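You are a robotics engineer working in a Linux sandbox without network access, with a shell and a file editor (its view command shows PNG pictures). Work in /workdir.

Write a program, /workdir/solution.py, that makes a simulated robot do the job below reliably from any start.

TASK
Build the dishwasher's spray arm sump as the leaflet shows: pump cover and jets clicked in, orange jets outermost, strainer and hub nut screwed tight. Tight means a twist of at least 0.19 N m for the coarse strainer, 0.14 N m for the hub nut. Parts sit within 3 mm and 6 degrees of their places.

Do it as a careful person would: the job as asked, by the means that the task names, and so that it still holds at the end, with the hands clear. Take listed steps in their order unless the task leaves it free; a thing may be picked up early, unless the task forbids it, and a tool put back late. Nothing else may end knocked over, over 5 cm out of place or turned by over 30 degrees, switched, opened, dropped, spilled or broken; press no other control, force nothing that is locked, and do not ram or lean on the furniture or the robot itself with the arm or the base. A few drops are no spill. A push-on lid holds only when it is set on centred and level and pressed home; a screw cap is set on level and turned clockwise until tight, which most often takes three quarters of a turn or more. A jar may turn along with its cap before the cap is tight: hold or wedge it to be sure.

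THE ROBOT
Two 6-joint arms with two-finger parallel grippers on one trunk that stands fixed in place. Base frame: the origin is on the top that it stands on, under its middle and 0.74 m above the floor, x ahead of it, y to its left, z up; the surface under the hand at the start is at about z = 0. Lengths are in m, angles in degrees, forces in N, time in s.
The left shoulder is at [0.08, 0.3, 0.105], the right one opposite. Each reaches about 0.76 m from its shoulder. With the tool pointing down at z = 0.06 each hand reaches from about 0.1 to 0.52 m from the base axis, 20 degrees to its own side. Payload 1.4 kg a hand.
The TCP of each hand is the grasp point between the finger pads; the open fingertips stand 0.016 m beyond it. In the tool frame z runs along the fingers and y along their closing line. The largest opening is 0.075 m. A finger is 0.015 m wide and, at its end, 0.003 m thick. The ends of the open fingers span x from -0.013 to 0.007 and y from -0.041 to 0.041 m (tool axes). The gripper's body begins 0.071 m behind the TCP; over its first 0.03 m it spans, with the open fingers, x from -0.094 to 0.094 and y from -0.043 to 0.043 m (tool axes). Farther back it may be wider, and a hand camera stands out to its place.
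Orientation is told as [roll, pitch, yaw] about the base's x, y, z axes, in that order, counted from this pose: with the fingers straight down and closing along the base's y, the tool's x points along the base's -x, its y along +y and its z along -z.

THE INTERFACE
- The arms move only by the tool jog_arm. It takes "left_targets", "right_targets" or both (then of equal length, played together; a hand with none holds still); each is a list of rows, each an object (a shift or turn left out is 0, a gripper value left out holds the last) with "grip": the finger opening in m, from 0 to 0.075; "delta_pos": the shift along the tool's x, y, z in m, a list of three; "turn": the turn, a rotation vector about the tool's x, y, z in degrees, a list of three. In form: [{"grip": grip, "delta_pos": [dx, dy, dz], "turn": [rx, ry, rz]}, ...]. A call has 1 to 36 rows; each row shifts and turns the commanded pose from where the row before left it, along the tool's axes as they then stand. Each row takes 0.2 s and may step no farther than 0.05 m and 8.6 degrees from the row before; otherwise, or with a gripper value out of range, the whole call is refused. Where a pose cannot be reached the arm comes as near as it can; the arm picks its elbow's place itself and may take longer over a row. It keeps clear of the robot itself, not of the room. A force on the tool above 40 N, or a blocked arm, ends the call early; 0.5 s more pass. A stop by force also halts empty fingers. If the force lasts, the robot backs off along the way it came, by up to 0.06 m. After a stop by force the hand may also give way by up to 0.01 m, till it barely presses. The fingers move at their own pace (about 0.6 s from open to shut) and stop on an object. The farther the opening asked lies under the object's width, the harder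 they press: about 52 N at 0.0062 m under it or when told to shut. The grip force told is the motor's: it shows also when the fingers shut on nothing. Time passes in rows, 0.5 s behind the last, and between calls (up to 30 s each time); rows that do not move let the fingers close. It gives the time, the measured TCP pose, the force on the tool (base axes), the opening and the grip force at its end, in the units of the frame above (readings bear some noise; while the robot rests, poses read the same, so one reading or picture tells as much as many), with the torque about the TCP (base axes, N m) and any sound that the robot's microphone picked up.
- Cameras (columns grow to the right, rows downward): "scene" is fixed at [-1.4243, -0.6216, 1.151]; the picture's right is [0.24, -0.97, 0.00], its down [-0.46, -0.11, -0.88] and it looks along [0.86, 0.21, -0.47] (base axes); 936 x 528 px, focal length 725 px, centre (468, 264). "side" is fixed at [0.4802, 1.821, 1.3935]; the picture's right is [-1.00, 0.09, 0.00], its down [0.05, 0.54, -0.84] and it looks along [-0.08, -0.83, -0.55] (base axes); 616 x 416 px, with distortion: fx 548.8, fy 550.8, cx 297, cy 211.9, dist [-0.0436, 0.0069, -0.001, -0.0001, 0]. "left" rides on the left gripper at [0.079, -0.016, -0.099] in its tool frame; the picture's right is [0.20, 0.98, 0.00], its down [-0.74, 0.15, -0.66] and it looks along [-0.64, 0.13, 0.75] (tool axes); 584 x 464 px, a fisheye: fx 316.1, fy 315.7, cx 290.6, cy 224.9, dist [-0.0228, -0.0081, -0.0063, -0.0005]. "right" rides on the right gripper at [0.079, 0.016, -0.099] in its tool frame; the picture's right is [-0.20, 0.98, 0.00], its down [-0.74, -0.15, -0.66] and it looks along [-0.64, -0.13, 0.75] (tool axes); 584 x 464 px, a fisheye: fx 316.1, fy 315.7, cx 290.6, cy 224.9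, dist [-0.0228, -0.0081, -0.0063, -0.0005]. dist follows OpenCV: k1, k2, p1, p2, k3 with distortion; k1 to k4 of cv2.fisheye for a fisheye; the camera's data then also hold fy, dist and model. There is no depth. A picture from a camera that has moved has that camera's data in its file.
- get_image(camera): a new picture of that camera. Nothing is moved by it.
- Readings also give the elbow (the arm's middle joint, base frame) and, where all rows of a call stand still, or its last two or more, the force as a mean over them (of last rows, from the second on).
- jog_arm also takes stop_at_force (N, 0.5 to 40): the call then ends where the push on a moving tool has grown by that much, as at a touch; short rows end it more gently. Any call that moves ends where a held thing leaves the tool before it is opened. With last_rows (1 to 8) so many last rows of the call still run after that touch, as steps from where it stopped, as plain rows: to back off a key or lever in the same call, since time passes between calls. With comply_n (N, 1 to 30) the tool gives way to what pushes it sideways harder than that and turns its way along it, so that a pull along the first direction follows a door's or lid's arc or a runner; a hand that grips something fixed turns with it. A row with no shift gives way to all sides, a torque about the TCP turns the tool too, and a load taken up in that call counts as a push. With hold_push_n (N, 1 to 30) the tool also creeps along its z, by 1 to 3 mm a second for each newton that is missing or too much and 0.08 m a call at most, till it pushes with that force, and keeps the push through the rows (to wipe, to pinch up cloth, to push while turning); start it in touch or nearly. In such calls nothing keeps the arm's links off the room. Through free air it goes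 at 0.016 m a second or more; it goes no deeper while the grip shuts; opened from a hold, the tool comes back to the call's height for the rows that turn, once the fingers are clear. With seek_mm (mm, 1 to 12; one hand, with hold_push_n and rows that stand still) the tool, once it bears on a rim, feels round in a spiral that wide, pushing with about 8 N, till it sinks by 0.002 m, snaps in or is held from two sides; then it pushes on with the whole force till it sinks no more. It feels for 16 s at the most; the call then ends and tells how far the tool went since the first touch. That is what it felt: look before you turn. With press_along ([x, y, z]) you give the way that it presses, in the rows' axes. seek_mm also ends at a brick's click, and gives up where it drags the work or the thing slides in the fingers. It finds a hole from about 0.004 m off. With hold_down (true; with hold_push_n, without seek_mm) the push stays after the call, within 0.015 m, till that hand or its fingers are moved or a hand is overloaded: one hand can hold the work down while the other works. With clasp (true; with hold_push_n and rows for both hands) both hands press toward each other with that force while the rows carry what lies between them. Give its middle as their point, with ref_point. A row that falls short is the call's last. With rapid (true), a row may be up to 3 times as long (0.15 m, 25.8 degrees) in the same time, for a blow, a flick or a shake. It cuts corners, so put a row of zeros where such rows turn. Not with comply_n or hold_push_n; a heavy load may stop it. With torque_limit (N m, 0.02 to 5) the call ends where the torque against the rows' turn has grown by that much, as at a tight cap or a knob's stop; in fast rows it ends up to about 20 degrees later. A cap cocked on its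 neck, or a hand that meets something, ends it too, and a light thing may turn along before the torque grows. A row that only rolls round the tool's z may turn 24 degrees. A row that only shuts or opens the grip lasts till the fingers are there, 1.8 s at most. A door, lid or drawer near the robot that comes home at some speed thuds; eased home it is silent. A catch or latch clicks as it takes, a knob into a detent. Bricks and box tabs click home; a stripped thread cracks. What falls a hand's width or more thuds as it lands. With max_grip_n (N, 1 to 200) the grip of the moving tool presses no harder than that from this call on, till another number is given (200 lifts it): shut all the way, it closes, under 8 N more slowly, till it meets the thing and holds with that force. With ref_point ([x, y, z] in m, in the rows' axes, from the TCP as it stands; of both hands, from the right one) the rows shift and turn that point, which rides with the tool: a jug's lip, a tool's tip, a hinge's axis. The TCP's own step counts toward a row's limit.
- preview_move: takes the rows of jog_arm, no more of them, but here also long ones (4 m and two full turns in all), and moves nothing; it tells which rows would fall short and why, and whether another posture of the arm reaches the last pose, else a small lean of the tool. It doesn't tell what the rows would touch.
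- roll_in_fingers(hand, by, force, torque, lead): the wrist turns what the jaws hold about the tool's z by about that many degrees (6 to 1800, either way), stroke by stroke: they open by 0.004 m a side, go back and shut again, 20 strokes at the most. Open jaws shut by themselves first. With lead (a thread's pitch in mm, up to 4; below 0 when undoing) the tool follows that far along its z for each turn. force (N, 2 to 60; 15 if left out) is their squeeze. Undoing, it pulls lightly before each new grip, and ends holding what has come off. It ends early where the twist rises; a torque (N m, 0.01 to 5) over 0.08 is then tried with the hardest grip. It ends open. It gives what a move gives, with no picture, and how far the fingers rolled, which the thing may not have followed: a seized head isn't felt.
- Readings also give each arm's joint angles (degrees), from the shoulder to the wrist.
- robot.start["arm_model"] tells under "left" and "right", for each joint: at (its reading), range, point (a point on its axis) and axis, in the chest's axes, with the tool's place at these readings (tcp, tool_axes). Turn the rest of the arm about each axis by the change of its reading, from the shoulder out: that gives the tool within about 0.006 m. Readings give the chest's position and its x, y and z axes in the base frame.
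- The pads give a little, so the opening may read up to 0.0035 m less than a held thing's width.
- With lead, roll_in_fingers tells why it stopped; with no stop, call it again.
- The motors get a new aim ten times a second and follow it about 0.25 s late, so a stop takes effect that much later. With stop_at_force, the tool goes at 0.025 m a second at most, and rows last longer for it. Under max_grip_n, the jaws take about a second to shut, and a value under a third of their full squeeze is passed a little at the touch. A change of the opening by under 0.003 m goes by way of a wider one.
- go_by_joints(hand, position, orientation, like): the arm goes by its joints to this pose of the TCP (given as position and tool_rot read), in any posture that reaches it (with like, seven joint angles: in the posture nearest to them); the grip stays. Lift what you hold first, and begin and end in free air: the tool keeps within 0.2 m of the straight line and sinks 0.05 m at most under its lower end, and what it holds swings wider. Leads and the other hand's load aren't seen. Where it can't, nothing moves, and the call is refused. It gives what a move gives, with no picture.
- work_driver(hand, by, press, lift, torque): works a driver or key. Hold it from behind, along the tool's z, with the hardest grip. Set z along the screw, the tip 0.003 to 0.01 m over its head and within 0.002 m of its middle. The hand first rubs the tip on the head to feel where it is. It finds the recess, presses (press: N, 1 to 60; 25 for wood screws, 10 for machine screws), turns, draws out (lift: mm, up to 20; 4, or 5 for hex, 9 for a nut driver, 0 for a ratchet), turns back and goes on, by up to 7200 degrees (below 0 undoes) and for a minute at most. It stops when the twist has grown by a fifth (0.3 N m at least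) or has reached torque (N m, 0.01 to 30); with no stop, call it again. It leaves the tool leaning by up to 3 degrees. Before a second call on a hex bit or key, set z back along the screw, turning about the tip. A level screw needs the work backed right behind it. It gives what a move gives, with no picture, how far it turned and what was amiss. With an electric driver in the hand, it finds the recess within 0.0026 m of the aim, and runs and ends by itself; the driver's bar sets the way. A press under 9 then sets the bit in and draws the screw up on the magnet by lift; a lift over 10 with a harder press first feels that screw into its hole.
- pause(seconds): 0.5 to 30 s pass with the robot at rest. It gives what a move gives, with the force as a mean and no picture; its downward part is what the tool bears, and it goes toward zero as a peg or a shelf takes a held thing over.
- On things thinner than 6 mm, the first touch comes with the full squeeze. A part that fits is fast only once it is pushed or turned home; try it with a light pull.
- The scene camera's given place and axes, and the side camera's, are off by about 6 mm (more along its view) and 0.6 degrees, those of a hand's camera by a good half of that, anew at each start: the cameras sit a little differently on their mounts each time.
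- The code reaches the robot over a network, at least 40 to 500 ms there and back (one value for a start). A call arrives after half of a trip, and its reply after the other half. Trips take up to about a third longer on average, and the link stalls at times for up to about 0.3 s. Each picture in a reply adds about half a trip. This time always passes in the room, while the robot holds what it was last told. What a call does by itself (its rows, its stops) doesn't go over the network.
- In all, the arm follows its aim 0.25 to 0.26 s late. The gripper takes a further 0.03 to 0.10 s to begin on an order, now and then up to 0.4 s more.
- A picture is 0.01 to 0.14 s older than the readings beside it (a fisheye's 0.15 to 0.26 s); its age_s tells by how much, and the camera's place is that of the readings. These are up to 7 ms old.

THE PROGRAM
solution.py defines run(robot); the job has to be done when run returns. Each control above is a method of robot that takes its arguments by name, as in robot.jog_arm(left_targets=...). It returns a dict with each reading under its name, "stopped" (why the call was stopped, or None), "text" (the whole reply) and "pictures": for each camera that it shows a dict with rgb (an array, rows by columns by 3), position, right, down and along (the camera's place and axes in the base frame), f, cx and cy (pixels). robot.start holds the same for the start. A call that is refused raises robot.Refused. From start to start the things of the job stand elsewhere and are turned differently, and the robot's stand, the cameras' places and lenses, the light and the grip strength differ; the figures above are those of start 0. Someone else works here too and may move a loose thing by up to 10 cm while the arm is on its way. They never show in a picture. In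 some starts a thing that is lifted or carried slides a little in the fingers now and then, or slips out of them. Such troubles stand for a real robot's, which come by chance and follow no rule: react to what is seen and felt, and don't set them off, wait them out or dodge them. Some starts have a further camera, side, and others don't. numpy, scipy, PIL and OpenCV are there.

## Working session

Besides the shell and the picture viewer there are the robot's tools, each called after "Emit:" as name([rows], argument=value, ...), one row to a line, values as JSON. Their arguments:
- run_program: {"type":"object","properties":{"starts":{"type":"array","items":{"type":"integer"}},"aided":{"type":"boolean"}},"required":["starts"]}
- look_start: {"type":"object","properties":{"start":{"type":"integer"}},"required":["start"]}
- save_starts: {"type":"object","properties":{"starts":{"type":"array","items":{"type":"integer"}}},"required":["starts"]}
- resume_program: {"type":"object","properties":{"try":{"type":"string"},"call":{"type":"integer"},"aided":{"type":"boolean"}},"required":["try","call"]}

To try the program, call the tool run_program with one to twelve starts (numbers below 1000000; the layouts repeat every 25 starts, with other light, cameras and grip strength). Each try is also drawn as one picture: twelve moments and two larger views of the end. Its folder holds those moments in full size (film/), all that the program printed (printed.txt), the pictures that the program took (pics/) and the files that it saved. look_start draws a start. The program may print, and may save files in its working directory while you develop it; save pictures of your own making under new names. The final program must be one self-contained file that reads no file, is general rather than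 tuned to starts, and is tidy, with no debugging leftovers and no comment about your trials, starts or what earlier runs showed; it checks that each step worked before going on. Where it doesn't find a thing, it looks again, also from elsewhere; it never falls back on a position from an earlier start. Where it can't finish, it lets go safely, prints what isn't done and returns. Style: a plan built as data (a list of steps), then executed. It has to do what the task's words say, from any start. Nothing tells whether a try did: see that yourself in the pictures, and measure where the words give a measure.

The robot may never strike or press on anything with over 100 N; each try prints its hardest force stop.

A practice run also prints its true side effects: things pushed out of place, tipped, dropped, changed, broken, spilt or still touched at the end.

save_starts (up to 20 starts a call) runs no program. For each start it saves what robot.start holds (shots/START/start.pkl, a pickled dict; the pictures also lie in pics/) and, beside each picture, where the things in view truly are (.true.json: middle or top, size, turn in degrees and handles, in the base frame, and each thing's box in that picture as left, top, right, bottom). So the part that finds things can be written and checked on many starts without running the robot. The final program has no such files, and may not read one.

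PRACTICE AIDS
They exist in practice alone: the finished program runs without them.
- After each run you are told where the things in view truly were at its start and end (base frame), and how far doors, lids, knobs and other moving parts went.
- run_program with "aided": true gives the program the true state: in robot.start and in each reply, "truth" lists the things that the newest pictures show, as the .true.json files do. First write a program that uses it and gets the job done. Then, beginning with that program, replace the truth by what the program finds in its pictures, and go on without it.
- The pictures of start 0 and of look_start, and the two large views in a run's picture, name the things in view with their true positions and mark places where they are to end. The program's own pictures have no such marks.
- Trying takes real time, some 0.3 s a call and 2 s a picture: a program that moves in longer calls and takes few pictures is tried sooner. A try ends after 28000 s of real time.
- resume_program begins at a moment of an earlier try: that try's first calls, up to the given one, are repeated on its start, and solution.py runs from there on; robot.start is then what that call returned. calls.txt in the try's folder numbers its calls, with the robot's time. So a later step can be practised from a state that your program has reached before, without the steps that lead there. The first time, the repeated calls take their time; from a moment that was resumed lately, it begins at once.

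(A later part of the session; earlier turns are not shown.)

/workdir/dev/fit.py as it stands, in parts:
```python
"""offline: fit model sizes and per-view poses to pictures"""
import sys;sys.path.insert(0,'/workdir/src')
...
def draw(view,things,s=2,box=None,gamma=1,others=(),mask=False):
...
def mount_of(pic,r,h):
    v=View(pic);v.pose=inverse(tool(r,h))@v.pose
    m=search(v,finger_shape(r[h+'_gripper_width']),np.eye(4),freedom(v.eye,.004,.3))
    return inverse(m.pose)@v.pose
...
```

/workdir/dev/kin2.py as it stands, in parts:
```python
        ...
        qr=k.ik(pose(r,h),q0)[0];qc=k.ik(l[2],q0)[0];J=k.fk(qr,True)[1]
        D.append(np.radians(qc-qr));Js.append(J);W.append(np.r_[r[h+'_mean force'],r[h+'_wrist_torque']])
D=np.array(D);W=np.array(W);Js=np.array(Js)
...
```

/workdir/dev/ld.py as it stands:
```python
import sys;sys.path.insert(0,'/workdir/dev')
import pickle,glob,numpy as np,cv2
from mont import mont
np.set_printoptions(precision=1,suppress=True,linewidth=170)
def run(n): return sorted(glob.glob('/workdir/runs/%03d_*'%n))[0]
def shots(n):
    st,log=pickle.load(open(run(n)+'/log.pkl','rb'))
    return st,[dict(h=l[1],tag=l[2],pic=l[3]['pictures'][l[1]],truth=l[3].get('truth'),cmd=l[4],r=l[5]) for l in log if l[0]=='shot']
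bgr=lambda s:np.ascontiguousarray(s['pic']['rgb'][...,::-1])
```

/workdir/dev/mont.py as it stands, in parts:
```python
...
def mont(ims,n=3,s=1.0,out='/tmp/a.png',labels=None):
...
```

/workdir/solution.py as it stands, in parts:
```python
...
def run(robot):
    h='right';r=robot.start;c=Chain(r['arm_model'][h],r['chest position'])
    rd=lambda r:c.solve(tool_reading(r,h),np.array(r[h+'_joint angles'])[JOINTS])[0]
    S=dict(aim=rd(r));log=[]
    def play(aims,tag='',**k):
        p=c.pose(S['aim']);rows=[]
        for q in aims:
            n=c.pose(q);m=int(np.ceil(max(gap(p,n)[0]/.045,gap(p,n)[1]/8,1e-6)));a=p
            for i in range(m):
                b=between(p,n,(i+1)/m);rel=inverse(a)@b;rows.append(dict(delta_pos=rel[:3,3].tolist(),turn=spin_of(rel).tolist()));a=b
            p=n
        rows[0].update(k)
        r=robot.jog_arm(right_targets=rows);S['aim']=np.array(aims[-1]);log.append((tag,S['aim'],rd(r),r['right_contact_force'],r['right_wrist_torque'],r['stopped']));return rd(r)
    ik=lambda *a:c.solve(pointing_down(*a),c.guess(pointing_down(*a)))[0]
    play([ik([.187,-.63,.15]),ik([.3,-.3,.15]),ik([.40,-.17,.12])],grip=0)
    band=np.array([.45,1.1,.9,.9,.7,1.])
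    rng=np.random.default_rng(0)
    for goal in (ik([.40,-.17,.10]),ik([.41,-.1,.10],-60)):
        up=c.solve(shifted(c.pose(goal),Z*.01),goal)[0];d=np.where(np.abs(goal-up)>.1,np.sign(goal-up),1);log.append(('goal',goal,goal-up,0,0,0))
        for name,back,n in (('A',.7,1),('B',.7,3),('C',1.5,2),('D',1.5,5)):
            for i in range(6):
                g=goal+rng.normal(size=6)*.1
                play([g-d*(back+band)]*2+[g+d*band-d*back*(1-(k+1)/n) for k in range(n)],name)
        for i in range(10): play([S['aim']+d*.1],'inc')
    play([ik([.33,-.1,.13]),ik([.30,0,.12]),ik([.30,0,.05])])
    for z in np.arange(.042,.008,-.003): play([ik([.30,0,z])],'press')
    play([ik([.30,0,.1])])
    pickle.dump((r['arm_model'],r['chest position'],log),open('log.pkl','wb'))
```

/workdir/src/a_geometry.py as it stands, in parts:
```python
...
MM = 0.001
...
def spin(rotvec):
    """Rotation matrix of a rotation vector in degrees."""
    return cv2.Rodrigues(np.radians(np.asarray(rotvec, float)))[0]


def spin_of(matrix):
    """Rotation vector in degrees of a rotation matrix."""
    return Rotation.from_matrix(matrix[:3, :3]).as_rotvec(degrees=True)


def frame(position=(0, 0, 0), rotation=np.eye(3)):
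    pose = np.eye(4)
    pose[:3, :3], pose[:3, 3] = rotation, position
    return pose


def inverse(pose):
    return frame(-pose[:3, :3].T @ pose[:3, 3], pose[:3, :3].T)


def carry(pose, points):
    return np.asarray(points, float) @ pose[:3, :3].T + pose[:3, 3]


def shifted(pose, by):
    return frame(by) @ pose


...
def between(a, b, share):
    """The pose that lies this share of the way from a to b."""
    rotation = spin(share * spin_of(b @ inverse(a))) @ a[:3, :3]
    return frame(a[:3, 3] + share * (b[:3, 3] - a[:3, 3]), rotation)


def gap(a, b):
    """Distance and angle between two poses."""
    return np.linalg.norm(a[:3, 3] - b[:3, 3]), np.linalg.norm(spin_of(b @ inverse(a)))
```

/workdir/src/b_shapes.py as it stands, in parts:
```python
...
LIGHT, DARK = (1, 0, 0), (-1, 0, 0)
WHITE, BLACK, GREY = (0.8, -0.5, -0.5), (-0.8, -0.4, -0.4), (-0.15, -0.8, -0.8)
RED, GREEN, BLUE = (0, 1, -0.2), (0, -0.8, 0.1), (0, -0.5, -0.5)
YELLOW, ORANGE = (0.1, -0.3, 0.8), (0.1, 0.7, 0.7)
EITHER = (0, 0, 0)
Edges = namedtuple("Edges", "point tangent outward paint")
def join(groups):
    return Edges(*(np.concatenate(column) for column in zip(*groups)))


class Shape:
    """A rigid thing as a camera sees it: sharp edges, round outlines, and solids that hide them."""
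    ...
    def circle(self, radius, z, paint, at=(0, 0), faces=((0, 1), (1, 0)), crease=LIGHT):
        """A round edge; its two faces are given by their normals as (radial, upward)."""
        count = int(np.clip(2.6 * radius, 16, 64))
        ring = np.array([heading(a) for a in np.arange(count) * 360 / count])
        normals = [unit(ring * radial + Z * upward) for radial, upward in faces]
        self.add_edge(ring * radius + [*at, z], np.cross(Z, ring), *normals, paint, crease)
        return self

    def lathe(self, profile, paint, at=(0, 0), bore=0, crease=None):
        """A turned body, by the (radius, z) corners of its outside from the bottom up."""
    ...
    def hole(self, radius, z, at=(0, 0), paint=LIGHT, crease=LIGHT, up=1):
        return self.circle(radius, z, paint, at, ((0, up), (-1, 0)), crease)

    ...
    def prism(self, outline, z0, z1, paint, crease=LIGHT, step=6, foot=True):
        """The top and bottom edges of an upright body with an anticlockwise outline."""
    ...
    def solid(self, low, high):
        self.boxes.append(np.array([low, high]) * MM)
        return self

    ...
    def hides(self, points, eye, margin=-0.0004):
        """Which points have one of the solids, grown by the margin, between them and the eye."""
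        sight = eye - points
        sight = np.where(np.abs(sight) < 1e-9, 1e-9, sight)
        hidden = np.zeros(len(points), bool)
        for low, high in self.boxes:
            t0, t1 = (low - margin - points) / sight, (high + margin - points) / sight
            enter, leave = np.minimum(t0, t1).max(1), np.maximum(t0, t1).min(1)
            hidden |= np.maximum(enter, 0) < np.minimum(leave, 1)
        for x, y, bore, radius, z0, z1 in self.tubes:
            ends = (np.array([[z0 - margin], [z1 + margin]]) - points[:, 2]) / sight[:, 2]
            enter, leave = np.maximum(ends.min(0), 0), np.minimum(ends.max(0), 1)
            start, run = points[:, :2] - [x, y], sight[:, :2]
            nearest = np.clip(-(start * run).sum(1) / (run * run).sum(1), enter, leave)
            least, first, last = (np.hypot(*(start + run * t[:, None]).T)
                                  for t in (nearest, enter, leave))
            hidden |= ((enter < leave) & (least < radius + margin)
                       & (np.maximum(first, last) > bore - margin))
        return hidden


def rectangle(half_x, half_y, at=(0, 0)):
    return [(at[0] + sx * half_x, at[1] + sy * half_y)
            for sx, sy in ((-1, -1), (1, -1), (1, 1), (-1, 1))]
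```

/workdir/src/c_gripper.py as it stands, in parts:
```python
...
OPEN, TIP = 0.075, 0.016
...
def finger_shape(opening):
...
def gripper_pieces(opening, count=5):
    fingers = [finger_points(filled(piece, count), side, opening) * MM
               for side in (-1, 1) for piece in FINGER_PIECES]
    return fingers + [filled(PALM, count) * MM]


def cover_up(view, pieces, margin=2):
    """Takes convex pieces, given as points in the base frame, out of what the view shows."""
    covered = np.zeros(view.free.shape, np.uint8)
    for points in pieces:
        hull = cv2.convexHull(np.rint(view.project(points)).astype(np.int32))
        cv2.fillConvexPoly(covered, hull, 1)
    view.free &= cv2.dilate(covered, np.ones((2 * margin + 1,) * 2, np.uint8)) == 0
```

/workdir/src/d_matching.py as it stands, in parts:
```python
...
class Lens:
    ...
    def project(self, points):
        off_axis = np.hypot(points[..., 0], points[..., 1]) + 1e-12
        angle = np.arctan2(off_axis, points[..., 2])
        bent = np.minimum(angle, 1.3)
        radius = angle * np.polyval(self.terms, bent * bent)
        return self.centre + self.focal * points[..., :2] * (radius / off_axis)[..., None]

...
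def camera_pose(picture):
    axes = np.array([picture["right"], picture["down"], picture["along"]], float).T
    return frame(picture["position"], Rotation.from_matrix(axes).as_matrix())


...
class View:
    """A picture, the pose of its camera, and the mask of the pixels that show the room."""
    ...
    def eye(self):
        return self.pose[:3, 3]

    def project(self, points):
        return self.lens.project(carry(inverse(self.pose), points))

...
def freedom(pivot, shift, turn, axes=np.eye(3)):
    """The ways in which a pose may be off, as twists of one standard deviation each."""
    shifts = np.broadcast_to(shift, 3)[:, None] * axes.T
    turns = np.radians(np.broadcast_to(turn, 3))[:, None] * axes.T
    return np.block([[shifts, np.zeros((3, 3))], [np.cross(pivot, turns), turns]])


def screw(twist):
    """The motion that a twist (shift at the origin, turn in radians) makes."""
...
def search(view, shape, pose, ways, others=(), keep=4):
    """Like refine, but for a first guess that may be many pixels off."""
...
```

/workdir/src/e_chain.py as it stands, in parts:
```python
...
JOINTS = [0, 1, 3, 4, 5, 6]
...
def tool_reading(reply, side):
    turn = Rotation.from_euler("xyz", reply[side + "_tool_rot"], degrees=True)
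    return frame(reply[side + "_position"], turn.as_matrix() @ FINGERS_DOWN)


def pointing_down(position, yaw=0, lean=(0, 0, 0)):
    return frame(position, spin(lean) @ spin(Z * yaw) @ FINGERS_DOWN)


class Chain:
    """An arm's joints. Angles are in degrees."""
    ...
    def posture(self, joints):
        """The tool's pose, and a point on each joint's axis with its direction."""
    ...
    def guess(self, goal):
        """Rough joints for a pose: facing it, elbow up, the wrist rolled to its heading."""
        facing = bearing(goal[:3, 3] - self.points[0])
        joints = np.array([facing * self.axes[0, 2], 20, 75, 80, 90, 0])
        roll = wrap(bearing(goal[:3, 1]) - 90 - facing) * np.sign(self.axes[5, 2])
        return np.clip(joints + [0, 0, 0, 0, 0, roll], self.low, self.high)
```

```bash
cd /workdir
cat >> src/b_shapes.py <<'EOF'


class Group:
    """Shapes, each at its pose, that are matched as one. Some only hide the others."""

    def __init__(self, members, screens=()):
        self.members, self.all = list(members), [*members, *screens]

    def edges(self, eye):
        groups = []
        for shape, pose in self.members:
            point, tangent, outward, paint = shape.edges(carry(inverse(pose), eye))
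            turn = pose[:3, :3].T
            groups.append(Edges(carry(pose, point), tangent @ turn, outward @ turn, paint))
        return join(groups)

    def hides(self, points, eye, margin=-0.0004):
        hidden = np.zeros(len(points), bool)
        for shape, pose in self.all:
            into, left = inverse(pose), ~hidden
            hidden[left] = shape.hides(carry(into, points[left]), carry(into, eye), margin)
        return hidden
EOF
python3 - <<'EOF'
s=open('/workdir/src/b_shapes.py').read()
s=s.replace('''        return hidden


def rectangle''','''        return hidden

    def distance(self, points):
        """The least distance from these points to the solids; below zero inside them."""
        least = np.inf
        for low, high in self.boxes:
            out = np.maximum(low - points, points - high)
            least = min(least, depth_or_distance(out).min())
        for x, y, bore, radius, z0, z1 in self.tubes:
            off = np.hypot(points[:, 0] - x, points[:, 1] - y)
            out = np.stack([np.maximum(off - radius, bore - off) if bore else off - radius,
                            np.maximum(z0 - points[:, 2], points[:, 2] - z1)], axis=1)
            least = min(least, depth_or_distance(out).min())
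        return least


def depth_or_distance(out):
    return np.sqrt((np.maximum(out, 0) ** 2).sum(1)) + np.minimum(out.max(1), 0)


def rectangle''')
open('/workdir/src/b_shapes.py','w').write(s)
EOF
cat > src/f_arm.py <<'EOF'
from c_gripper import *  # DEV
from e_chain import *  # DEV
import devlog  # DEV


class Trouble(Exception):
    """A step has not worked."""


class Drift:
    """A Kalman filter for how far the hand truly lies from where its motors read it.

    The error is a twist, made up of the arm's mounting and, for each joint, an offset, a wave over
    its travel, a sag, its backlash and a remainder that is forgotten as the joint moves on.
    """

    MOUNTING = [0.003] * 3 + [np.radians(0.4)] * 3
    PER_JOINT = np.radians([1.2, 0.7, 0.7, 0.5, 0.1, 0.22])

    def __init__(self, chain, joints):
        self.chain, self.joints, self.play = chain, joints, np.zeros(6)
        spread = np.append(self.MOUNTING, np.repeat(self.PER_JOINT, 6))
        self.state, self.covariance = np.zeros(len(spread)), np.diag(spread ** 2)
        self.state[-12:-6] = np.radians([-0.12, 0, 0, -0.08, -0.12, -0.08])

    def effects(self, joints, play):
        pose, points, axes = self.chain.posture(joints)
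        twists = np.hstack([np.cross(points, axes), axes]).T
        lever = np.cross(points[4] - points, -Z)
        angles = np.radians(joints)
        terms = (1, np.sin(angles), np.cos(angles), (lever * axes).sum(1) / 0.3, play, 1)
        return np.hstack([np.eye(6)] + [twists * term for term in terms])

    def error(self, joints, play=None):
        return screw(self.effects(joints, self.play if play is None else play) @ self.state)

    def ways(self):
        effects = self.effects(self.joints, self.play)
        floor = freedom(self.chain.pose(self.joints)[:3, 3], 0.0007, 0.15)
        return np.linalg.cholesky(effects @ self.covariance @ effects.T + floor.T @ floor).T

    def moved(self, joints):
        change, self.joints = joints - self.joints, joints
        self.play = np.clip(self.play + change / 0.15, -1, 1)
        kept = np.ones(len(self.state))
        kept[-6:] = np.exp(-(np.abs(change) + 0.3 * np.abs(change).max() + 0.2) / 20)
        self.state *= kept
        self.covariance *= np.outer(kept, kept)
        self.covariance += np.diag(1 - kept ** 2) * self.PER_JOINT[-1] ** 2

    def observe(self, error, ways):
        turn = np.radians(spin_of(error))
        twist = np.append(error[:3, 3] - np.cross(turn, error[:3, 3]) / 2, turn)
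        effects = self.effects(self.joints, self.play)
        spread = effects @ self.covariance @ effects.T + ways.T @ ways
        gain = np.linalg.solve(spread, effects @ self.covariance).T
        self.state += gain @ (twist - effects @ self.state)
        self.covariance -= gain @ spread @ gain.T
        self.covariance = (self.covariance + self.covariance.T) / 2


class Arm:
    """Moves one arm to true poses, making up for its joints' friction and its readings' error."""

    ROW_SHIFT, ROW_TURN, ROWS = 0.045, 8.0, 36

    def __init__(self, robot, side):
        self.robot, self.side = robot, side
        self.chain = Chain(robot.start["arm_model"][side], robot.start["chest position"])
        self.joints = self.chain.home
        self.drift = Drift(self.chain, self.joints)
        self.read(robot.start)
        self.aim, self.way = self.joints.copy(), np.zeros(6)
        self.friction = np.array([0.45, 1.0, 0.9, 0.9, 0.7, 1.0])
        self.given_mount = inverse(self.chain.tool) @ camera_pose(robot.start["pictures"][side])
        self.mount = self.given_mount
        self.held = self.in_hand = None

    # -- what the arm knows about itself

    def read(self, reply):
        self.note(tool_reading(reply, self.side), np.array(reply[self.side + "_joint angles"])[JOINTS])
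        self.opening = reply[self.side + "_gripper_width"]
        self.squeeze = reply[self.side + "_grip_force"]
        self.force = np.array(reply.get(self.side + "_mean force", reply[self.side + "_contact_force"]))
        self.torque = np.array(reply[self.side + "_wrist_torque"])
        self.reply = reply

    def note(self, read_pose, near):
        self.joints = self.chain.solve(read_pose, near, margin=-3)[0]
        self.drift.moved(self.joints)

    def pose_at(self, joints):
        return self.drift.error(joints) @ self.chain.pose(joints)

    @property
    def pose(self):
        return self.pose_at(self.joints)

    def solve(self, goal, near=None, play=None, margin=2):
        """Joint readings at which the hand truly is at the goal, and the miss."""
        joints = self.chain.guess(goal) if near is None else near
        for _ in range(2):
            read_goal = inverse(self.drift.error(joints, play)) @ goal
            joints, miss = self.chain.solve(read_goal, joints, margin)
        return joints, miss

    def picture(self):
        """A new view, placed where the camera is believed to be, with the gripper masked."""
        picture = self.robot.get_image(camera=self.side)["pictures"][self.side]
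        view = View(picture)
        self.note(view.pose @ inverse(self.given_mount), self.joints)
        view.pose = self.pose @ self.mount
        cover_up(view, [carry(self.pose, piece) for piece in gripper_pieces(self.opening)])
        return view

    def find_mount(self, picture):
        """Finds how the camera sits on the hand, from the fingers' outline."""
        view = View(picture)
        view.pose = self.given_mount
        match = search(view, finger_shape(self.opening), np.eye(4), freedom(view.eye, 0.004, 0.3))
        if match.support > 0.55:
            self.mount = inverse(match.pose) @ self.given_mount
        return match.support > 0.55

    # -- moving

    def send(self, aims, grip=None, rest=0, **options):
        """Commands a run of joint aims, at least one row for each."""
        rows, pose = [], self.chain.pose(self.aim)
        for aim in aims:
            start, end = pose, self.chain.pose(aim)
            distance, angle = gap(start, end)
            count = int(max(distance / self.ROW_SHIFT, angle / self.ROW_TURN)) + 1
            for index in range(count):
                before, pose = pose, between(start, end, (index + 1) / count)
                step = inverse(before) @ pose
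                rows.append({"delta_pos": step[:3, 3].tolist(), "turn": spin_of(step).tolist()})
            self.aim = np.array(aim)
        rows += [{} for _ in range(rest)]
        if grip is not None:
            rows[0]["grip"] = float(np.clip(grip, 0, OPEN))
        for first in range(0, len(rows), self.ROWS):
            targets = {self.side + "_targets": rows[first:first + self.ROWS]}
            self.read(self.robot.jog_arm(**targets, **options))
            devlog.call(self, options)  # DEV
            if self.reply["stopped"]:
                self.lost_aim()
                return False
        return True

    def lost_aim(self):
        """After the robot has moved by itself, the command is best taken to be the reading."""
        self.aim, self.way = self.joints.copy(), np.zeros(6)

    def glide(self, path, grip=None, rest=1, free=True, **options):
        """Leads the joints through a path, each pulled ahead by as much as its friction takes."""
        aims, last, before = [], self.joints, self.way
        anchor, aim = self.joints, self.aim
        for joints in path:
            moving = np.abs(joints - anchor) > 0.06
            self.way = np.where(moving, np.sign(joints - anchor), self.way)
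            anchor = np.where(moving, joints, anchor)
            aim = np.where(moving, joints + self.way * self.friction, aim)
            aims.append(np.clip(aim, self.chain.low + 0.1, self.chain.high - 0.1))
        if not self.send(aims, grip, rest, **options):
            return False
        if free:
            short = path[-1] - self.joints
            slid = (np.abs(self.joints - last) > 0.3) & (np.abs(short) < 2)
            reversed_ = slid & (self.way * before < 0) & (np.abs(path[-1] - last) < 10)
            self.friction = np.clip(self.friction + 0.15 * short * self.way * reversed_, 0.2, 2)
            self.aim = np.where(slid, self.joints + self.way * self.friction, self.aim)
        return True

    def line(self, goal, step=0.02, start=None):
        """Joints along the straight way to a goal."""
        joints = self.joints if start is None else start
        origin = self.pose_at(joints)
        distance, angle = gap(origin, goal)
        count = int(max(distance / step, angle / 6)) + 1
        path = []
        for index in range(count):
            joints = self.solve(between(origin, goal, (index + 1) / count), joints)[0]
            path.append(joints)
        return path

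    def move(self, goal, step=0.02, **options):
        return self.glide(self.line(goal, step), **options)

    def settle(self, goal, point=np.zeros(3), within=0.0005, tries=6):
        """Creeps until a point of the hand is, seen from above, where the goal has it."""
        weights = np.array([1, 1, 0.4, 0.025, 0.025, 0.015])
        for attempt in range(tries + 1):
            pose = self.pose
            place = carry(pose, point)
            error = np.append(carry(goal, point) - place, np.radians(spin_of(goal @ inverse(pose))))
            if np.linalg.norm(error * weights) < 2 * within and np.hypot(*error[:2]) < within:
                return True
            if attempt == tries:
                return False
            slopes = self.chain.twists(self.joints, place) * weights
            step, turned = self.best_step(slopes, error * weights)
            start, self.way = self.joints, np.where(turned, np.sign(step), self.way)
            aim = np.where(turned, start + step + self.way * self.friction, self.aim + step)
            self.send([np.clip(aim, self.chain.low + 0.1, self.chain.high - 0.1)], rest=1)

    def best_step(self, slopes, error):
        """A joint step that mends the error and turns few joints back through their friction."""
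        best = None
        for choice in range(64):
            used = (choice >> np.arange(6)) & 1 == 1
            part = slopes * used[:, None]
            step = np.linalg.solve(part @ part.T + 2e-5 * np.eye(6), part @ error)
            turned = used & (step * self.way <= 0)
            levers = np.linalg.norm(slopes, axis=1)
            doubt = np.radians(np.where(turned, 0.15, 0.05) * used) * levers
            cost = ((error - step @ slopes) ** 2).sum() + (doubt ** 2).sum()
            if best is None or cost < best[0]:
                best = cost, np.degrees(step), turned
        return best[1:]

    def grip(self, opening, force=200):
        self.send([], opening, rest=1, max_grip_n=force)
EOF
cat > src/devlog.py <<'EOF'
import numpy as np,pickle,time,os,cv2
F=None;N=[0];V=[]
def f():
    global F
    if F is None: F=open('dev.txt','w',buffering=1)
    return F
def fmt(a):
    if isinstance(a,(np.ndarray,list,tuple)):
        try: return '['+' '.join('%.1f'%x for x in np.ravel(a))+']'
        except Exception: return str(a)
    if isinstance(a,(float,np.floating)): return '%.2f'%a
    return str(a)
def say(*a): f().write(' '.join(fmt(x) for x in a)+'\n')
def call(arm,opt):
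    N[0]+=1;r=arm.reply
    extra=[l for l in r['text'].split('\n') if not l.startswith(('left','right','chest','time','head','truth'))]
    say('    c%d'%N[0],arm.side[0],'t%.0f'%r['time'],arm.pose[:3,3]*1000,'w%.1f'%(arm.opening*1000),'g%.0f'%arm.squeeze,'F',arm.force,'Tz %.2f'%arm.torque[2],'lag',arm.aim-arm.joints,opt or '',' | '.join(extra)[:300])
def view(v,tag,**k):
    N[0]+=1;os.makedirs('v',exist_ok=True)
    d=dict(tag=tag,pose=v.pose,free=np.packbits(v.free),png=cv2.imencode('.png',v.rgb)[1],lens=(v.lens.focal,v.lens.centre,v.lens.terms),**k)
    pickle.dump(d,open('v/%04d.pkl'%N[0],'wb'));return N[0]
EOF
cat > src/g_parts.py <<'EOF'
from b_shapes import *  # DEV


# ---------------------------------------------------------------- the sump and its parts

# The sump's frame has its origin on the table under the tub's middle, y along the board.
BOARD, RIM, FLOOR = 18, 75, 22
PUMP, VALVE_SEAT, WELL, POST = (5.3, -68.3), (-39.7, -3.1), (-9.7, 74.3), (32.4, 0.1)
SHOULDER, STUD = 110.5, 144


def tub_shape():
    shape = Shape().solid((-80, -125, BOARD), (80, 125, FLOOR)).solid((-88, -75, BOARD), (-80, 75, 26))
    outer, inner = rectangle(79.7, 124.9), rectangle(76.7, 121.9)
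    for index, side in enumerate((-Y, X, Y, -X)):
        ends, trim = (index, (index + 1) % 4), 6 * np.cross(Z, side)
        for corners, z, faces, paint, crease in (
                (outer, RIM, (Z, side), GREY, LIGHT), (inner, RIM, (Z, -side), LIGHT, LIGHT),
                (outer, BOARD, (side, -Z), GREY, None)):
            start, end = (np.append(corners[i], z) for i in ends)
            shape.line(start + trim, end - trim, *faces, paint, crease)
        wall = np.array([(*outer[ends[0]], BOARD), (*inner[ends[1]], RIM)])
        shape.solid(wall.min(0), wall.max(0))
    for at, z, radius, bore in ((PUMP, 36.1, 23.8, 20.3), (VALVE_SEAT, 43.1, 11.1, 6),
                                (WELL, 51.2, 33.25, 29.95)):
        shape.circle(radius, z, LIGHT, at).hole(bore, z, at)
        shape.tubes.append(np.array([*at, bore, radius, FLOOR, z]) * MM)
    shape.circle(1.7, 39.8, LIGHT, PUMP)
    return shape.lathe([(16, FLOOR), (16, SHOULDER), (8, SHOULDER), (8, STUD)], EITHER, POST, crease=LIGHT)


def board_shape():
    shape = Shape().prism(rectangle(149.5, 384, (-58.3, 19.7)), 0, BOARD, EITHER, step=8, foot=False)
    return shape.solid((-208, -364, -10), (92, 404, BOARD))


def jet_shape(paint):
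    return Shape().lathe([(7.7, 8), (7.7, 18.4), (5.8, 22)], paint)
EOF
cat > dev/t1.py <<'EOF'
import sys;sys.path.insert(0,'/workdir/src')
from f_arm import *
from g_parts import *
from devlog import say
JIG=frame((.4309,-.1597,0))
def scene():
    m=[(tub_shape(),JIG),(board_shape(),JIG)]
    m+=[(jet_shape(ORANGE if y==-.403 else BLUE),frame((x,y,.022))) for x in(.265,.323) for y in(-.355,-.403,-.451)]
    return Group(m)
SC=scene()
def look(a,tag='',others=()):
    v=a.picture();w=a.drift.ways()*1.5;before=a.pose
    m=search(v,SC,np.eye(4),w,others,keep=2)
    ok=m.support>.35 and m.count>60
    if ok: a.drift.observe(inverse(m.pose)@before@inverse(a.chain.pose(a.joints)),m.spread)
    v.pose=a.pose@a.mount
    n=devlog.view(v,tag,tool=a.pose,opening=a.opening,truth=a.reply.get('truth'))
    say('look',n,tag,m.support,m.count,'moved',(a.pose-before)[:3,3]*1000,spin_of(a.pose@inverse(before)),'resid',(inverse(m.pose)@before-a.pose)[:3,3]*1000)
    return v
def grasp(p,yaw,lean=0): return pointing_down(p,yaw)@frame((0,0,0),spin(Y*-lean))@frame((0,0,-TIP))
def jgo(a,G,**k):
    q,miss=a.solve(G)
    if miss>.001: say('MISS',miss*1000,G[:3,3])
    n=int(max(np.abs(q-a.joints).max()/6,gap(a.pose,G)[0]/.035))+1
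    a.glide([a.joints+(q-a.joints)*(i+1)/n for i in range(n)],**k)
def truth(a,name):
    r=a.robot.get_image(camera=a.side);devlog.N[0]+=1
    say('TRUTH',[(t['name'],t['centre'],t['tilt'],t['yaw']) for t in r['truth'] if name in t['name']] if isinstance(r['truth'],list) else r['truth'])
def cycle(a,name,p,yaw1,q,yaw2,w,force,hover,depth,lean=0):
    p=np.array(p)*MM;q=np.array(q)*MM;say('=====',name);tip=Z*TIP
    G=grasp(p,yaw1,lean)
    jgo(a,grasp([*p[:2],.13],yaw1,lean),grip=w,max_grip_n=200);look(a,name+' above')
    a.move(shifted(G,Z*.03));look(a,name+' near')
    a.move(shifted(G,Z*.012),.005);a.settle(shifted(G,Z*.012),tip);look(a,name+' pre')
    a.move(G,.004);a.settle(G,tip);look(a,name+' at');a.grip(0,force);look(a,name+' gripped');say('err',(carry(a.pose,tip)-p)*1000)
    a.move(shifted(G,Z*.02),.005,free=False);look(a,name+' lifted')
    a.move(grasp([*p[:2],.135],yaw1,lean));look(a,name+' up')
    G=grasp(q,yaw2,lean)
    jgo(a,grasp([.33,-.25,.14],yaw2,lean));look(a,name+' via')
    jgo(a,grasp([*q[:2],.12],yaw2,lean));look(a,name+' over')
    H=shifted(G,Z*hover*MM)
    a.move(shifted(H,Z*.012));look(a,name+' h1')
    for i in range(2): a.move(H,.004);ok=a.settle(H,tip,.0004);look(a,name+' h2');say(ok,'err',(carry(a.pose,tip)-carry(H,tip))*1000)
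    a.settle(H,tip,.0004)
    for dz in np.arange(hover-4,-depth,-4.):
        a.glide(a.line(shifted(G,Z*dz*MM),.002),free=False);say('dz',dz,(carry(a.pose,tip)-q)*1000)
    look(a,name+' down');truth(a,name)
    a.move(shifted(a.pose,Z*.001),free=False)
    a.grip(a.opening+.008);look(a,name+' open')
    a.move(shifted(a.pose,Z*.03),.006);look(a,name+' left');truth(a,name)
    a.move(grasp([*q[:2],.13],yaw2,lean));look(a,name+' left2')
    jgo(a,grasp([.33,-.25,.14],yaw2,lean))
def run(robot):
    a=Arm(robot,'right');say(a.find_mount(robot.start['pictures']['right']),a.mount[:3,3]*1000)
    a.move(pointing_down([.19,-.6,.15],0,[0,-5,0]))
    jgo(a,pointing_down([.28,-.42,.15]));look(a)
    jgo(a,pointing_down([.34,-.25,.15]));look(a)
    cycle(a,'valve',(323,-500,40),-40,(391.2,-162.8,44),90,.036,15,26,10)
    cycle(a,'impeller',(432,-427,34),0,(436.2,-228,40),-60,.03,15,24,10)
    jgo(a,grasp([.25,-.25,.13],0))
    cycle(a,'cover',(188,-217,12),90,(436.2,-228,36),-60,.075,25,28,28)
EOF
echo "import sys;sys.path.insert(0,'/workdir/dev')
from t1 import *" > solution.py; cd dev; python3 - <<'EOF'
from t1 import *
import pickle
class R: start=pickle.load(open('/workdir/shots/1/start.pkl','rb'))
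a=Arm(R,'right');print(a.find_mount(R.start['pictures']['right']),a.mount[:3,3])
pts=np.vstack(gripper_pieces(.03));tub=tub_shape()
for q,yaw in(((391,-163,44),90),((436,-228,36),-60),((436,-228,36),-90),((436,-228,36),0),((436,-228,36),-30),((436,-228,120),-60),((391,-163,120),90),((188,-217,12),90),((323,-500,130),-40)):
    G=grasp(np.array(q)*MM,yaw);print(q,yaw,a.solve(G)[0].round(),round(a.solve(G)[1],4),[round(tub.distance(carry(inverse(JIG)@G,np.vstack(gripper_pieces(w)))),4) for w in(.02,.063)])
print(grasp([.4,0,0],0,20)[:3,2])
EOF
```

```text
True [ 0.08272704  0.01528258 -0.10560837]
(391, -163, 44) 90 [ 29.  24.  90.  66.  90. -61.] 0.0 [np.float64(0.0009), np.float64(-0.0013)]
(436, -228, 36) -60 [ 5. 30. 84. 67. 90. 65.] 0.0 [np.float64(0.0062), np.float64(0.0006)]
(436, -228, 36) -90 [ 4. 25. 91. 64. 90. 94.] 0.0 [np.float64(0.0062), np.float64(0.0075)]
(436, -228, 36) 0 [10. 36. 74. 70. 90. 10.] 0.0 [np.float64(0.0063), np.float64(-0.001)]
(436, -228, 36) -30 [ 7. 34. 77. 69. 90. 37.] 0.0 [np.float64(0.0062), np.float64(0.0008)]
(436, -228, 120) -60 [ 5. 30. 65. 86. 90. 65.] 0.0 [np.float64(0.0454), np.float64(0.032)]
(391, -163, 120) 90 [ 29.  24.  73.  83.  90. -61.] 0.0 [np.float64(0.0445), np.float64(0.024)]
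(188, -217, 12) 90 [ 45. -17. 141.  55.  90. -45.] 0.0 [np.float64(0.1171), np.float64(0.1069)]
(323, -500, 130) -40 [-38.  23.  71.  85.  90.   2.] 0.0 [np.float64(0.2109), np.float64(0.1939)]
[ 0.34202014  0.         -0.93969262]
```

```bash
cd /workdir; sed -i 's/(436.2,-228,36),-60,.075/(436.2,-228,36),-90,.075/; s/(323,-500,40),-40/(323,-500,41),-40/' dev/t1.py
```

```text
(no output)
```

Emit:
run_program(starts=[1], aided=true)

```text
start 1: the program ran to its end; ended at 256 s after 197 calls; force stops 0; side effects: none; picture: runs/007_start1/film.png
truly, at the start (base frame, m): pump impeller middle [0.432, -0.427, 0.03], turned 22.0 degrees; check valve middle [0.323, -0.5, 0.035], turned -90.0 degrees; steel screen middle [0.373, 0.195, 0.039], turned 0.0 degrees; fine filter middle [0.481, -0.36, 0.049], turned -90.0 degrees; thrust washer middle [0.263, -0.498, 0.028], turned -90.0 degrees; new spray arm middle [0.273, -0.17, 0.026], turned -90.0 degrees; pump cover middle [0.188, -0.217, 0.014], turned 115.0 degrees; coarse strainer middle [0.492, -0.608, 0.026], turned 156.0 degrees; hub nut middle [0.165, -0.515, 0.011], turned 80.0 degrees; drive jet middle [0.265, -0.403, 0.033], turned -90.0 degrees; wash jet middle [0.323, -0.355, 0.033], turned -90.0 degrees; wash jet middle [0.323, -0.451, 0.033], turned -90.0 degrees; wash jet middle [0.265, -0.355, 0.033], turned -90.0 degrees; wash jet middle [0.265, -0.451, 0.033], turned -90.0 degrees; drive jet middle [0.323, -0.403, 0.033], turned -90.0 degrees; steel brush cup middle [0.253, -0.61, 0.043], turned 0.0 degrees
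truly, at the end (base frame, m): pump impeller middle [0.435, -0.228, 0.038], turned -38.0 degrees; check valve middle [0.39, -0.163, 0.045], turned 38.0 degrees; steel screen middle [0.372, 0.195, 0.039], turned 0.0 degrees; fine filter middle [0.481, -0.36, 0.049], turned -90.0 degrees; thrust washer middle [0.263, -0.498, 0.028], turned -90.0 degrees; new spray arm middle [0.273, -0.17, 0.026], turned -90.0 degrees; pump cover middle [0.436, -0.228, 0.043], turned -64.0 degrees; coarse strainer middle [0.492, -0.608, 0.026], turned 156.0 degrees; hub nut middle [0.165, -0.515, 0.011], turned 80.0 degrees; drive jet middle [0.265, -0.403, 0.033], turned -90.0 degrees; wash jet middle [0.323, -0.355, 0.033], turned -90.0 degrees; wash jet middle [0.323, -0.451, 0.033], turned -90.0 degrees; wash jet middle [0.265, -0.355, 0.033], turned -90.0 degrees; wash jet middle [0.265, -0.451, 0.033], turned -90.0 degrees; drive jet middle [0.323, -0.403, 0.033], turned -90.0 degrees; dish towel middle [0.511, 0.316, 0.021], its own corners [[0.379, 0.371, 0.003], [0.47, 0.332, 0.001], [0.645, 0.288, 0.002], [0.508, 0.222, 0.0]], 22% lying open
```

```bash
cd /workdir; grep -v "^    c.* t[0-9]* .*\] *$" runs/007_start1/dev.txt | grep -v "^look" | cut -c1-190 | head -70; grep "^look" runs/007_start1/dev.txt | head -22 | cut -c1-110
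```

```text
True [82.7 15.3 -105.6]
===== valve
    c6 r t10 [318.9 -504.9 146.8] w36.1 g0 F [-5.5 4.4 -3.7] Tz -0.07 lag [0.6 0.8 -0.5 0.2 -1.0 -0.1] {'max_grip_n': 200} 
    c17 r t21 [322.1 -500.1 55.7] w19.1 g13 F [4.1 -2.5 0.8] Tz -0.02 lag [-0.4 -1.4 1.0 -0.6 0.9 -0.8] {'max_grip_n': 15} 
err [-0.8 -0.2 -1.4]
True err [0.5 0.2 0.1]
False err [-0.8 -1.0 -1.2]
dz 22.00 [-1.2 -1.4 22.1]
dz 18.00 [-1.9 -0.7 16.5]
dz 14.00 [-1.2 0.2 14.2]
dz 10.00 [-1.1 -0.0 12.2]
dz 6.00 [-1.1 -0.7 8.7]
dz 2.00 [-0.6 -1.1 6.1]
dz -2.00 [-1.4 -1.5 4.2]
dz -6.00 [-1.4 -1.4 3.9]
TRUTH [('check valve', [0.391, -0.164, 0.045], 1, 38.0)]
    c56 r t70 [390.6 -164.2 66.1] w26.6 g0 F [0.6 0.4 0.5] Tz 0.00 lag [-0.3 2.0 -0.9 0.6 -0.9 0.5] {'max_grip_n': 200} 
TRUTH [('check valve', [0.391, -0.164, 0.045], 0, 38.0)]
===== impeller
MISS 6.51 [0.4 -0.4 0.1]
    c64 r t81 [433.7 -429.2 144.5] w29.8 g0 F [-8.8 2.0 -4.1] Tz 0.07 lag [-0.2 0.2 0.5 0.3 0.3 0.8] {'max_grip_n': 200} 
    c77 r t94 [431.7 -427.2 49.2] w13.4 g14 F [-1.6 0.7 1.7] Tz -0.02 lag [-0.2 1.1 0.8 -0.8 0.6 0.6] {'max_grip_n': 15} 
err [-0.4 -0.2 -0.8]
False err [-1.2 -0.4 -1.4]
False err [-0.1 0.4 0.7]
dz 20.00 [-2.8 -0.1 17.4]
dz 16.00 [-2.7 -0.3 17.2]
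dz 12.00 [-2.9 -0.9 16.1]
dz 8.00 [-2.8 -1.0 15.9]
dz 4.00 [-2.9 -1.1 15.5]
dz 0.00 [-0.5 -0.6 1.2]
dz -4.00 [-0.4 -0.5 0.6]
dz -8.00 [-0.4 -0.6 -0.5]
TRUTH [('pump impeller', [0.435, -0.228, 0.038], 0, -38.0)]
    c121 r t147 [435.7 -228.1 55.8] w21.4 g0 F [-4.7 -1.1 0.2] Tz 0.01 lag [0.4 1.2 -0.7 0.6 0.4 -0.4] {'max_grip_n': 200} 
TRUTH [('pump impeller', [0.435, -0.228, 0.038], 0, -38.0)]
===== cover
    c130 r t162 [188.4 -217.4 147.1] w75.2 g0 F [2.8 1.2 2.8] Tz -0.06 lag [0.5 -0.5 0.8 0.5 -0.3 -0.6] {'max_grip_n': 200} 
    c146 r t180 [196.4 -217.1 31.0] w54.7 g23 F [-7.3 -0.8 30.1] Tz -0.01 lag [-0.3 2.6 3.2 -5.6 -4.0 -1.3] {'max_grip_n': 25} 
err [9.6 -0.4 2.9]
True err [-0.2 -0.2 -2.5]
True err [-0.2 0.9 2.4]
dz 24.00 [1.9 0.0 28.3]
dz 20.00 [1.1 0.3 19.9]
dz 16.00 [1.0 0.9 19.6]
dz 12.00 [1.3 0.7 19.1]
dz 8.00 [1.7 0.8 17.8]
dz 4.00 [1.6 1.4 16.7]
dz 0.00 [1.3 0.7 16.4]
    c181 r t230 [435.8 -226.8 59.3] w54.4 g24 F [1.1 -0.5 6.0] Tz 0.05 lag [0.3 2.2 1.5 -1.9 1.3 0.6]  heard: snap
dz -4.00 [-0.2 1.4 7.3]
dz -8.00 [-0.1 1.7 7.1]
dz -12.00 [-0.2 1.8 6.3]
dz -16.00 [-0.0 2.3 5.9]
dz -20.00 [0.3 2.5 5.0]
dz -24.00 [0.5 2.5 4.6]
TRUTH [('pump cover', [0.436, -0.228, 0.042], 1, -64.0)]
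    c190 r t248 [435.0 -225.6 48.2] w62.2 g0 F [-3.7 -1.5 1.7] Tz -0.03 lag [0.1 1.7 0.1 -0.1 0.9 -0.8] {'max_grip_n': 200} 
TRUTH [('pump cover', [0.436, -0.228, 0.043], 0, -64.0)]
look 3  0.72 556.60 moved [-0.0 2.7 -0.1] [0.9 1.2 -1.7] resid [0.0 -0.0 0.0]
look 5  0.79 625.85 moved [-0.8 -1.9 1.8] [-0.4 -0.3 -0.0] resid [-0.0 0.0 0.0]
look 7 valve above 0.80 122.03 moved [0.5 0.0 -1.5] [0.4 0.0 -0.5] resid [-0.0 -0.2 -0.1]
look 9 valve near 0.81 108.72 moved [0.5 0.1 0.3] [-0.0 -0.1 -0.1] resid [-0.1 0.0 -0.0]
look 11 valve pre 0.82 106.94 moved [1.3 1.3 -0.2] [0.1 -0.1 0.0] resid [-0.0 0.0 0.0]
look 16 valve at 0.83 109.81 moved [-0.3 -0.2 -0.3] [-0.0 0.0 0.1] resid [0.0 0.0 -0.0]
look 18 valve gripped 0.83 115.80 moved [0.1 -0.1 0.0] [0.0 -0.0 0.1] resid [0.0 -0.0 -0.0]
look 20 valve lifted 0.82 116.75 moved [0.4 -0.5 -0.2] [-0.0 -0.1 -0.1] resid [-0.0 -0.1 -0.1]
look 22 valve up 0.81 128.00 moved [0.4 -0.6 1.1] [-0.1 -0.2 -0.0] resid [-0.0 -0.1 0.0]
look 24 valve via 0.69 407.76 moved [-0.4 -3.7 0.4] [-0.2 0.1 -0.6] resid [0.1 -0.1 0.1]
look 26 valve over 0.73 440.99 moved [-0.6 0.8 -0.1] [-0.2 0.0 0.3] resid [0.0 0.1 0.0]
look 28 valve h1 0.68 368.10 moved [-1.0 -0.5 -0.6] [-0.2 0.2 0.0] resid [0.0 0.0 0.0]
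look 32 valve h2 0.66 347.80 moved [0.1 0.3 0.4] [-0.0 -0.1 -0.1] resid [0.0 0.1 -0.0]
look 40 valve h2 0.66 346.30 moved [-0.8 -0.8 0.2] [-0.1 0.2 -0.0] resid [0.0 -0.0 0.0]
look 53 valve down 0.60 295.43 moved [0.2 -0.3 1.0] [-0.0 -0.0 0.0] resid [0.0 0.0 0.1]
look 57 valve open 0.59 298.76 moved [-0.4 0.1 -0.8] [-0.1 0.2 0.0] resid [0.0 0.1 0.0]
look 59 valve left 0.63 344.82 moved [-0.5 -0.0 -0.6] [-0.1 0.1 0.0] resid [-0.0 0.0 -0.0]
look 62 valve left2 0.72 460.92 moved [0.1 -0.6 0.8] [0.0 -0.1 -0.1] resid [-0.0 -0.0 0.0]
look 65 impeller above 0.72 227.71 moved [-0.1 0.4 -0.3] [-0.1 0.1 0.2] resid [-0.1 0.1 0.0]
look 67 impeller near 0.57 93.95 moved [0.3 0.4 0.4] [0.0 -0.1 -0.0] resid [-0.0 0.2 0.1]
look 73 impeller pre 0.50 52.78 moved [0.0 0.0 0.0] [0.0 0.0 0.0] resid [0.4 -0.7 -0.6]
look 76 impeller at 0.45 41.35 moved [0.0 0.0 0.0] [0.0 0.0 0.0] resid [0.8 -0.6 0.1]
```

```bash
cd /workdir
cat >> dev/fit.py <<'EOF'
def lv(n,i):
    d=pickle.load(open((run(n) if isinstance(n,int) else n)+'/v/%04d.pkl'%i,'rb'));f,c,t=d['lens']
    v=View(dict(rgb=cv2.imdecode(d['png'],1),f=f[0],fy=f[1],cx=c[0],cy=c[1],dist=t[:4][::-1],position=[0,0,0],right=X,down=Y,along=Z))
    v.pose=d['pose'];v.free=np.unpackbits(d['free'])[:v.free.size].reshape(v.free.shape)>0;v.d=d;return v
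def crop(v,p,r=60,s=3,things=(),gamma=1):
    u=v.project(np.array(p)) if len(p)==3 else np.array(p);u=np.clip(u,r,[584-r,464-r])
    return draw(v,things,s,(u[0]-r,u[1]-r,u[0]+r,u[1]+r),gamma)
EOF
grep "^look" runs/007_start1/dev.txt | awk '{printf "%s:%s_%s ",$2,$3,$4}'; echo; sed -n '/===== cover/,/lifted/p' runs/007_start1/dev.txt | cut -c1-130 | tail -12
cd dev; python3 - <<'EOF'
from fit import *
import re
L={}
for l in open(run(7)+'/dev.txt'):
    if l.startswith('look'): w=l.split();L[w[2]+' '+w[3]]=int(w[1])
T=['valve pre','valve lifted','valve via','valve h2','valve left','impeller near','impeller gripped','impeller via','impeller h2','impeller left','cover pre','cover at','cover via','cover h2','cover left']
ims=[]
for t in T:
    v=lv(7,L[t]);r=100 if 'cover' in t else 62;ims.append(cv2.resize(crop(v,(292,195),r,3),(310,310),interpolation=cv2.INTER_AREA))
mont(ims,5,labels=T)
EOF
```

```text
3:0.72_556.60 5:0.79_625.85 7:valve_above 9:valve_near 11:valve_pre 16:valve_at 18:valve_gripped 20:valve_lifted 22:valve_up 24:valve_via 26:valve_over 28:valve_h1 32:valve_h2 40:valve_h2 53:valve_down 57:valve_open 59:valve_left 62:valve_left2 65:impeller_above 67:impeller_near 73:impeller_pre 76:impeller_at 78:impeller_gripped 80:impeller_lifted 82:impeller_up 84:impeller_via 86:impeller_over 88:impeller_h1 96:impeller_h2 104:impeller_h2 118:impeller_down 122:impeller_open 124:impeller_left 127:impeller_left2 131:cover_above 133:cover_near 137:cover_pre 145:cover_at 147:cover_gripped 149:cover_lifted 151:cover_up 153:cover_via 155:cover_over 157:cover_h1 162:cover_h2 167:cover_h2 187:cover_down 191:cover_open 193:cover_left 196:cover_left2 
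    c139 r t172 [187.5 -216.9 33.0] w74.5 g0 F [-3.8 1.6 17.8] Tz -0.01 lag [0.5 1.5 1.7 -1.9 -0.7 -1.0]  
    c140 r t173 [187.8 -218.0 31.9] w74.2 g0 F [-6.1 0.1 22.2] Tz -0.06 lag [0.2 1.6 2.5 -3.2 -1.0 -1.5]  
    c141 r t174 [187.4 -218.3 31.4] w74.2 g0 F [-6.2 1.1 26.1] Tz 0.01 lag [0.3 1.6 3.2 -4.4 -1.1 -1.4]  
    c142 r t175 [186.4 -219.5 30.0] w74.1 g0 F [-7.1 1.7 28.0] Tz 0.04 lag [-0.2 1.7 3.4 -5.5 -1.7 -1.5]  
    c143 r t176 [186.4 -219.5 29.9] w74.1 g0 F [-7.7 1.2 31.2] Tz 0.04 lag [-0.2 2.3 3.4 -6.4 -2.0 -1.5]  
    c144 r t177 [186.4 -219.3 29.8] w74.0 g0 F [-7.2 0.7 31.3] Tz 0.10 lag [-0.2 2.9 3.4 -7.2 -2.1 -1.5]  
look 145 cover at 0.64 149.14 moved [3.2 1.8 2.2] [0.5 -0.8 -0.1] resid [0.0 -0.5 -0.1]
    c146 r t180 [196.4 -217.1 31.0] w54.7 g23 F [-7.3 -0.8 30.1] Tz -0.01 lag [-0.3 2.6 3.2 -5.6 -4.0 -1.3] {'max_grip_n': 25} 
look 147 cover gripped 0.62 149.05 moved [0.2 -0.0 -0.0] [0.0 -0.1 0.1] resid [0.1 -0.4 -0.3]
err [9.6 -0.4 2.9]
    c148 r t182 [189.5 -216.4 42.1] w54.3 g22 F [-1.2 1.7 -3.7] Tz 0.05 lag [-0.2 -1.2 -1.9 2.2 -0.9 1.1]  
look 149 cover lifted 0.64 156.85 moved [-2.4 -1.5 -2.1] [-0.5 0.7 0.2] resid [0.2 0.2 -0.2]
```

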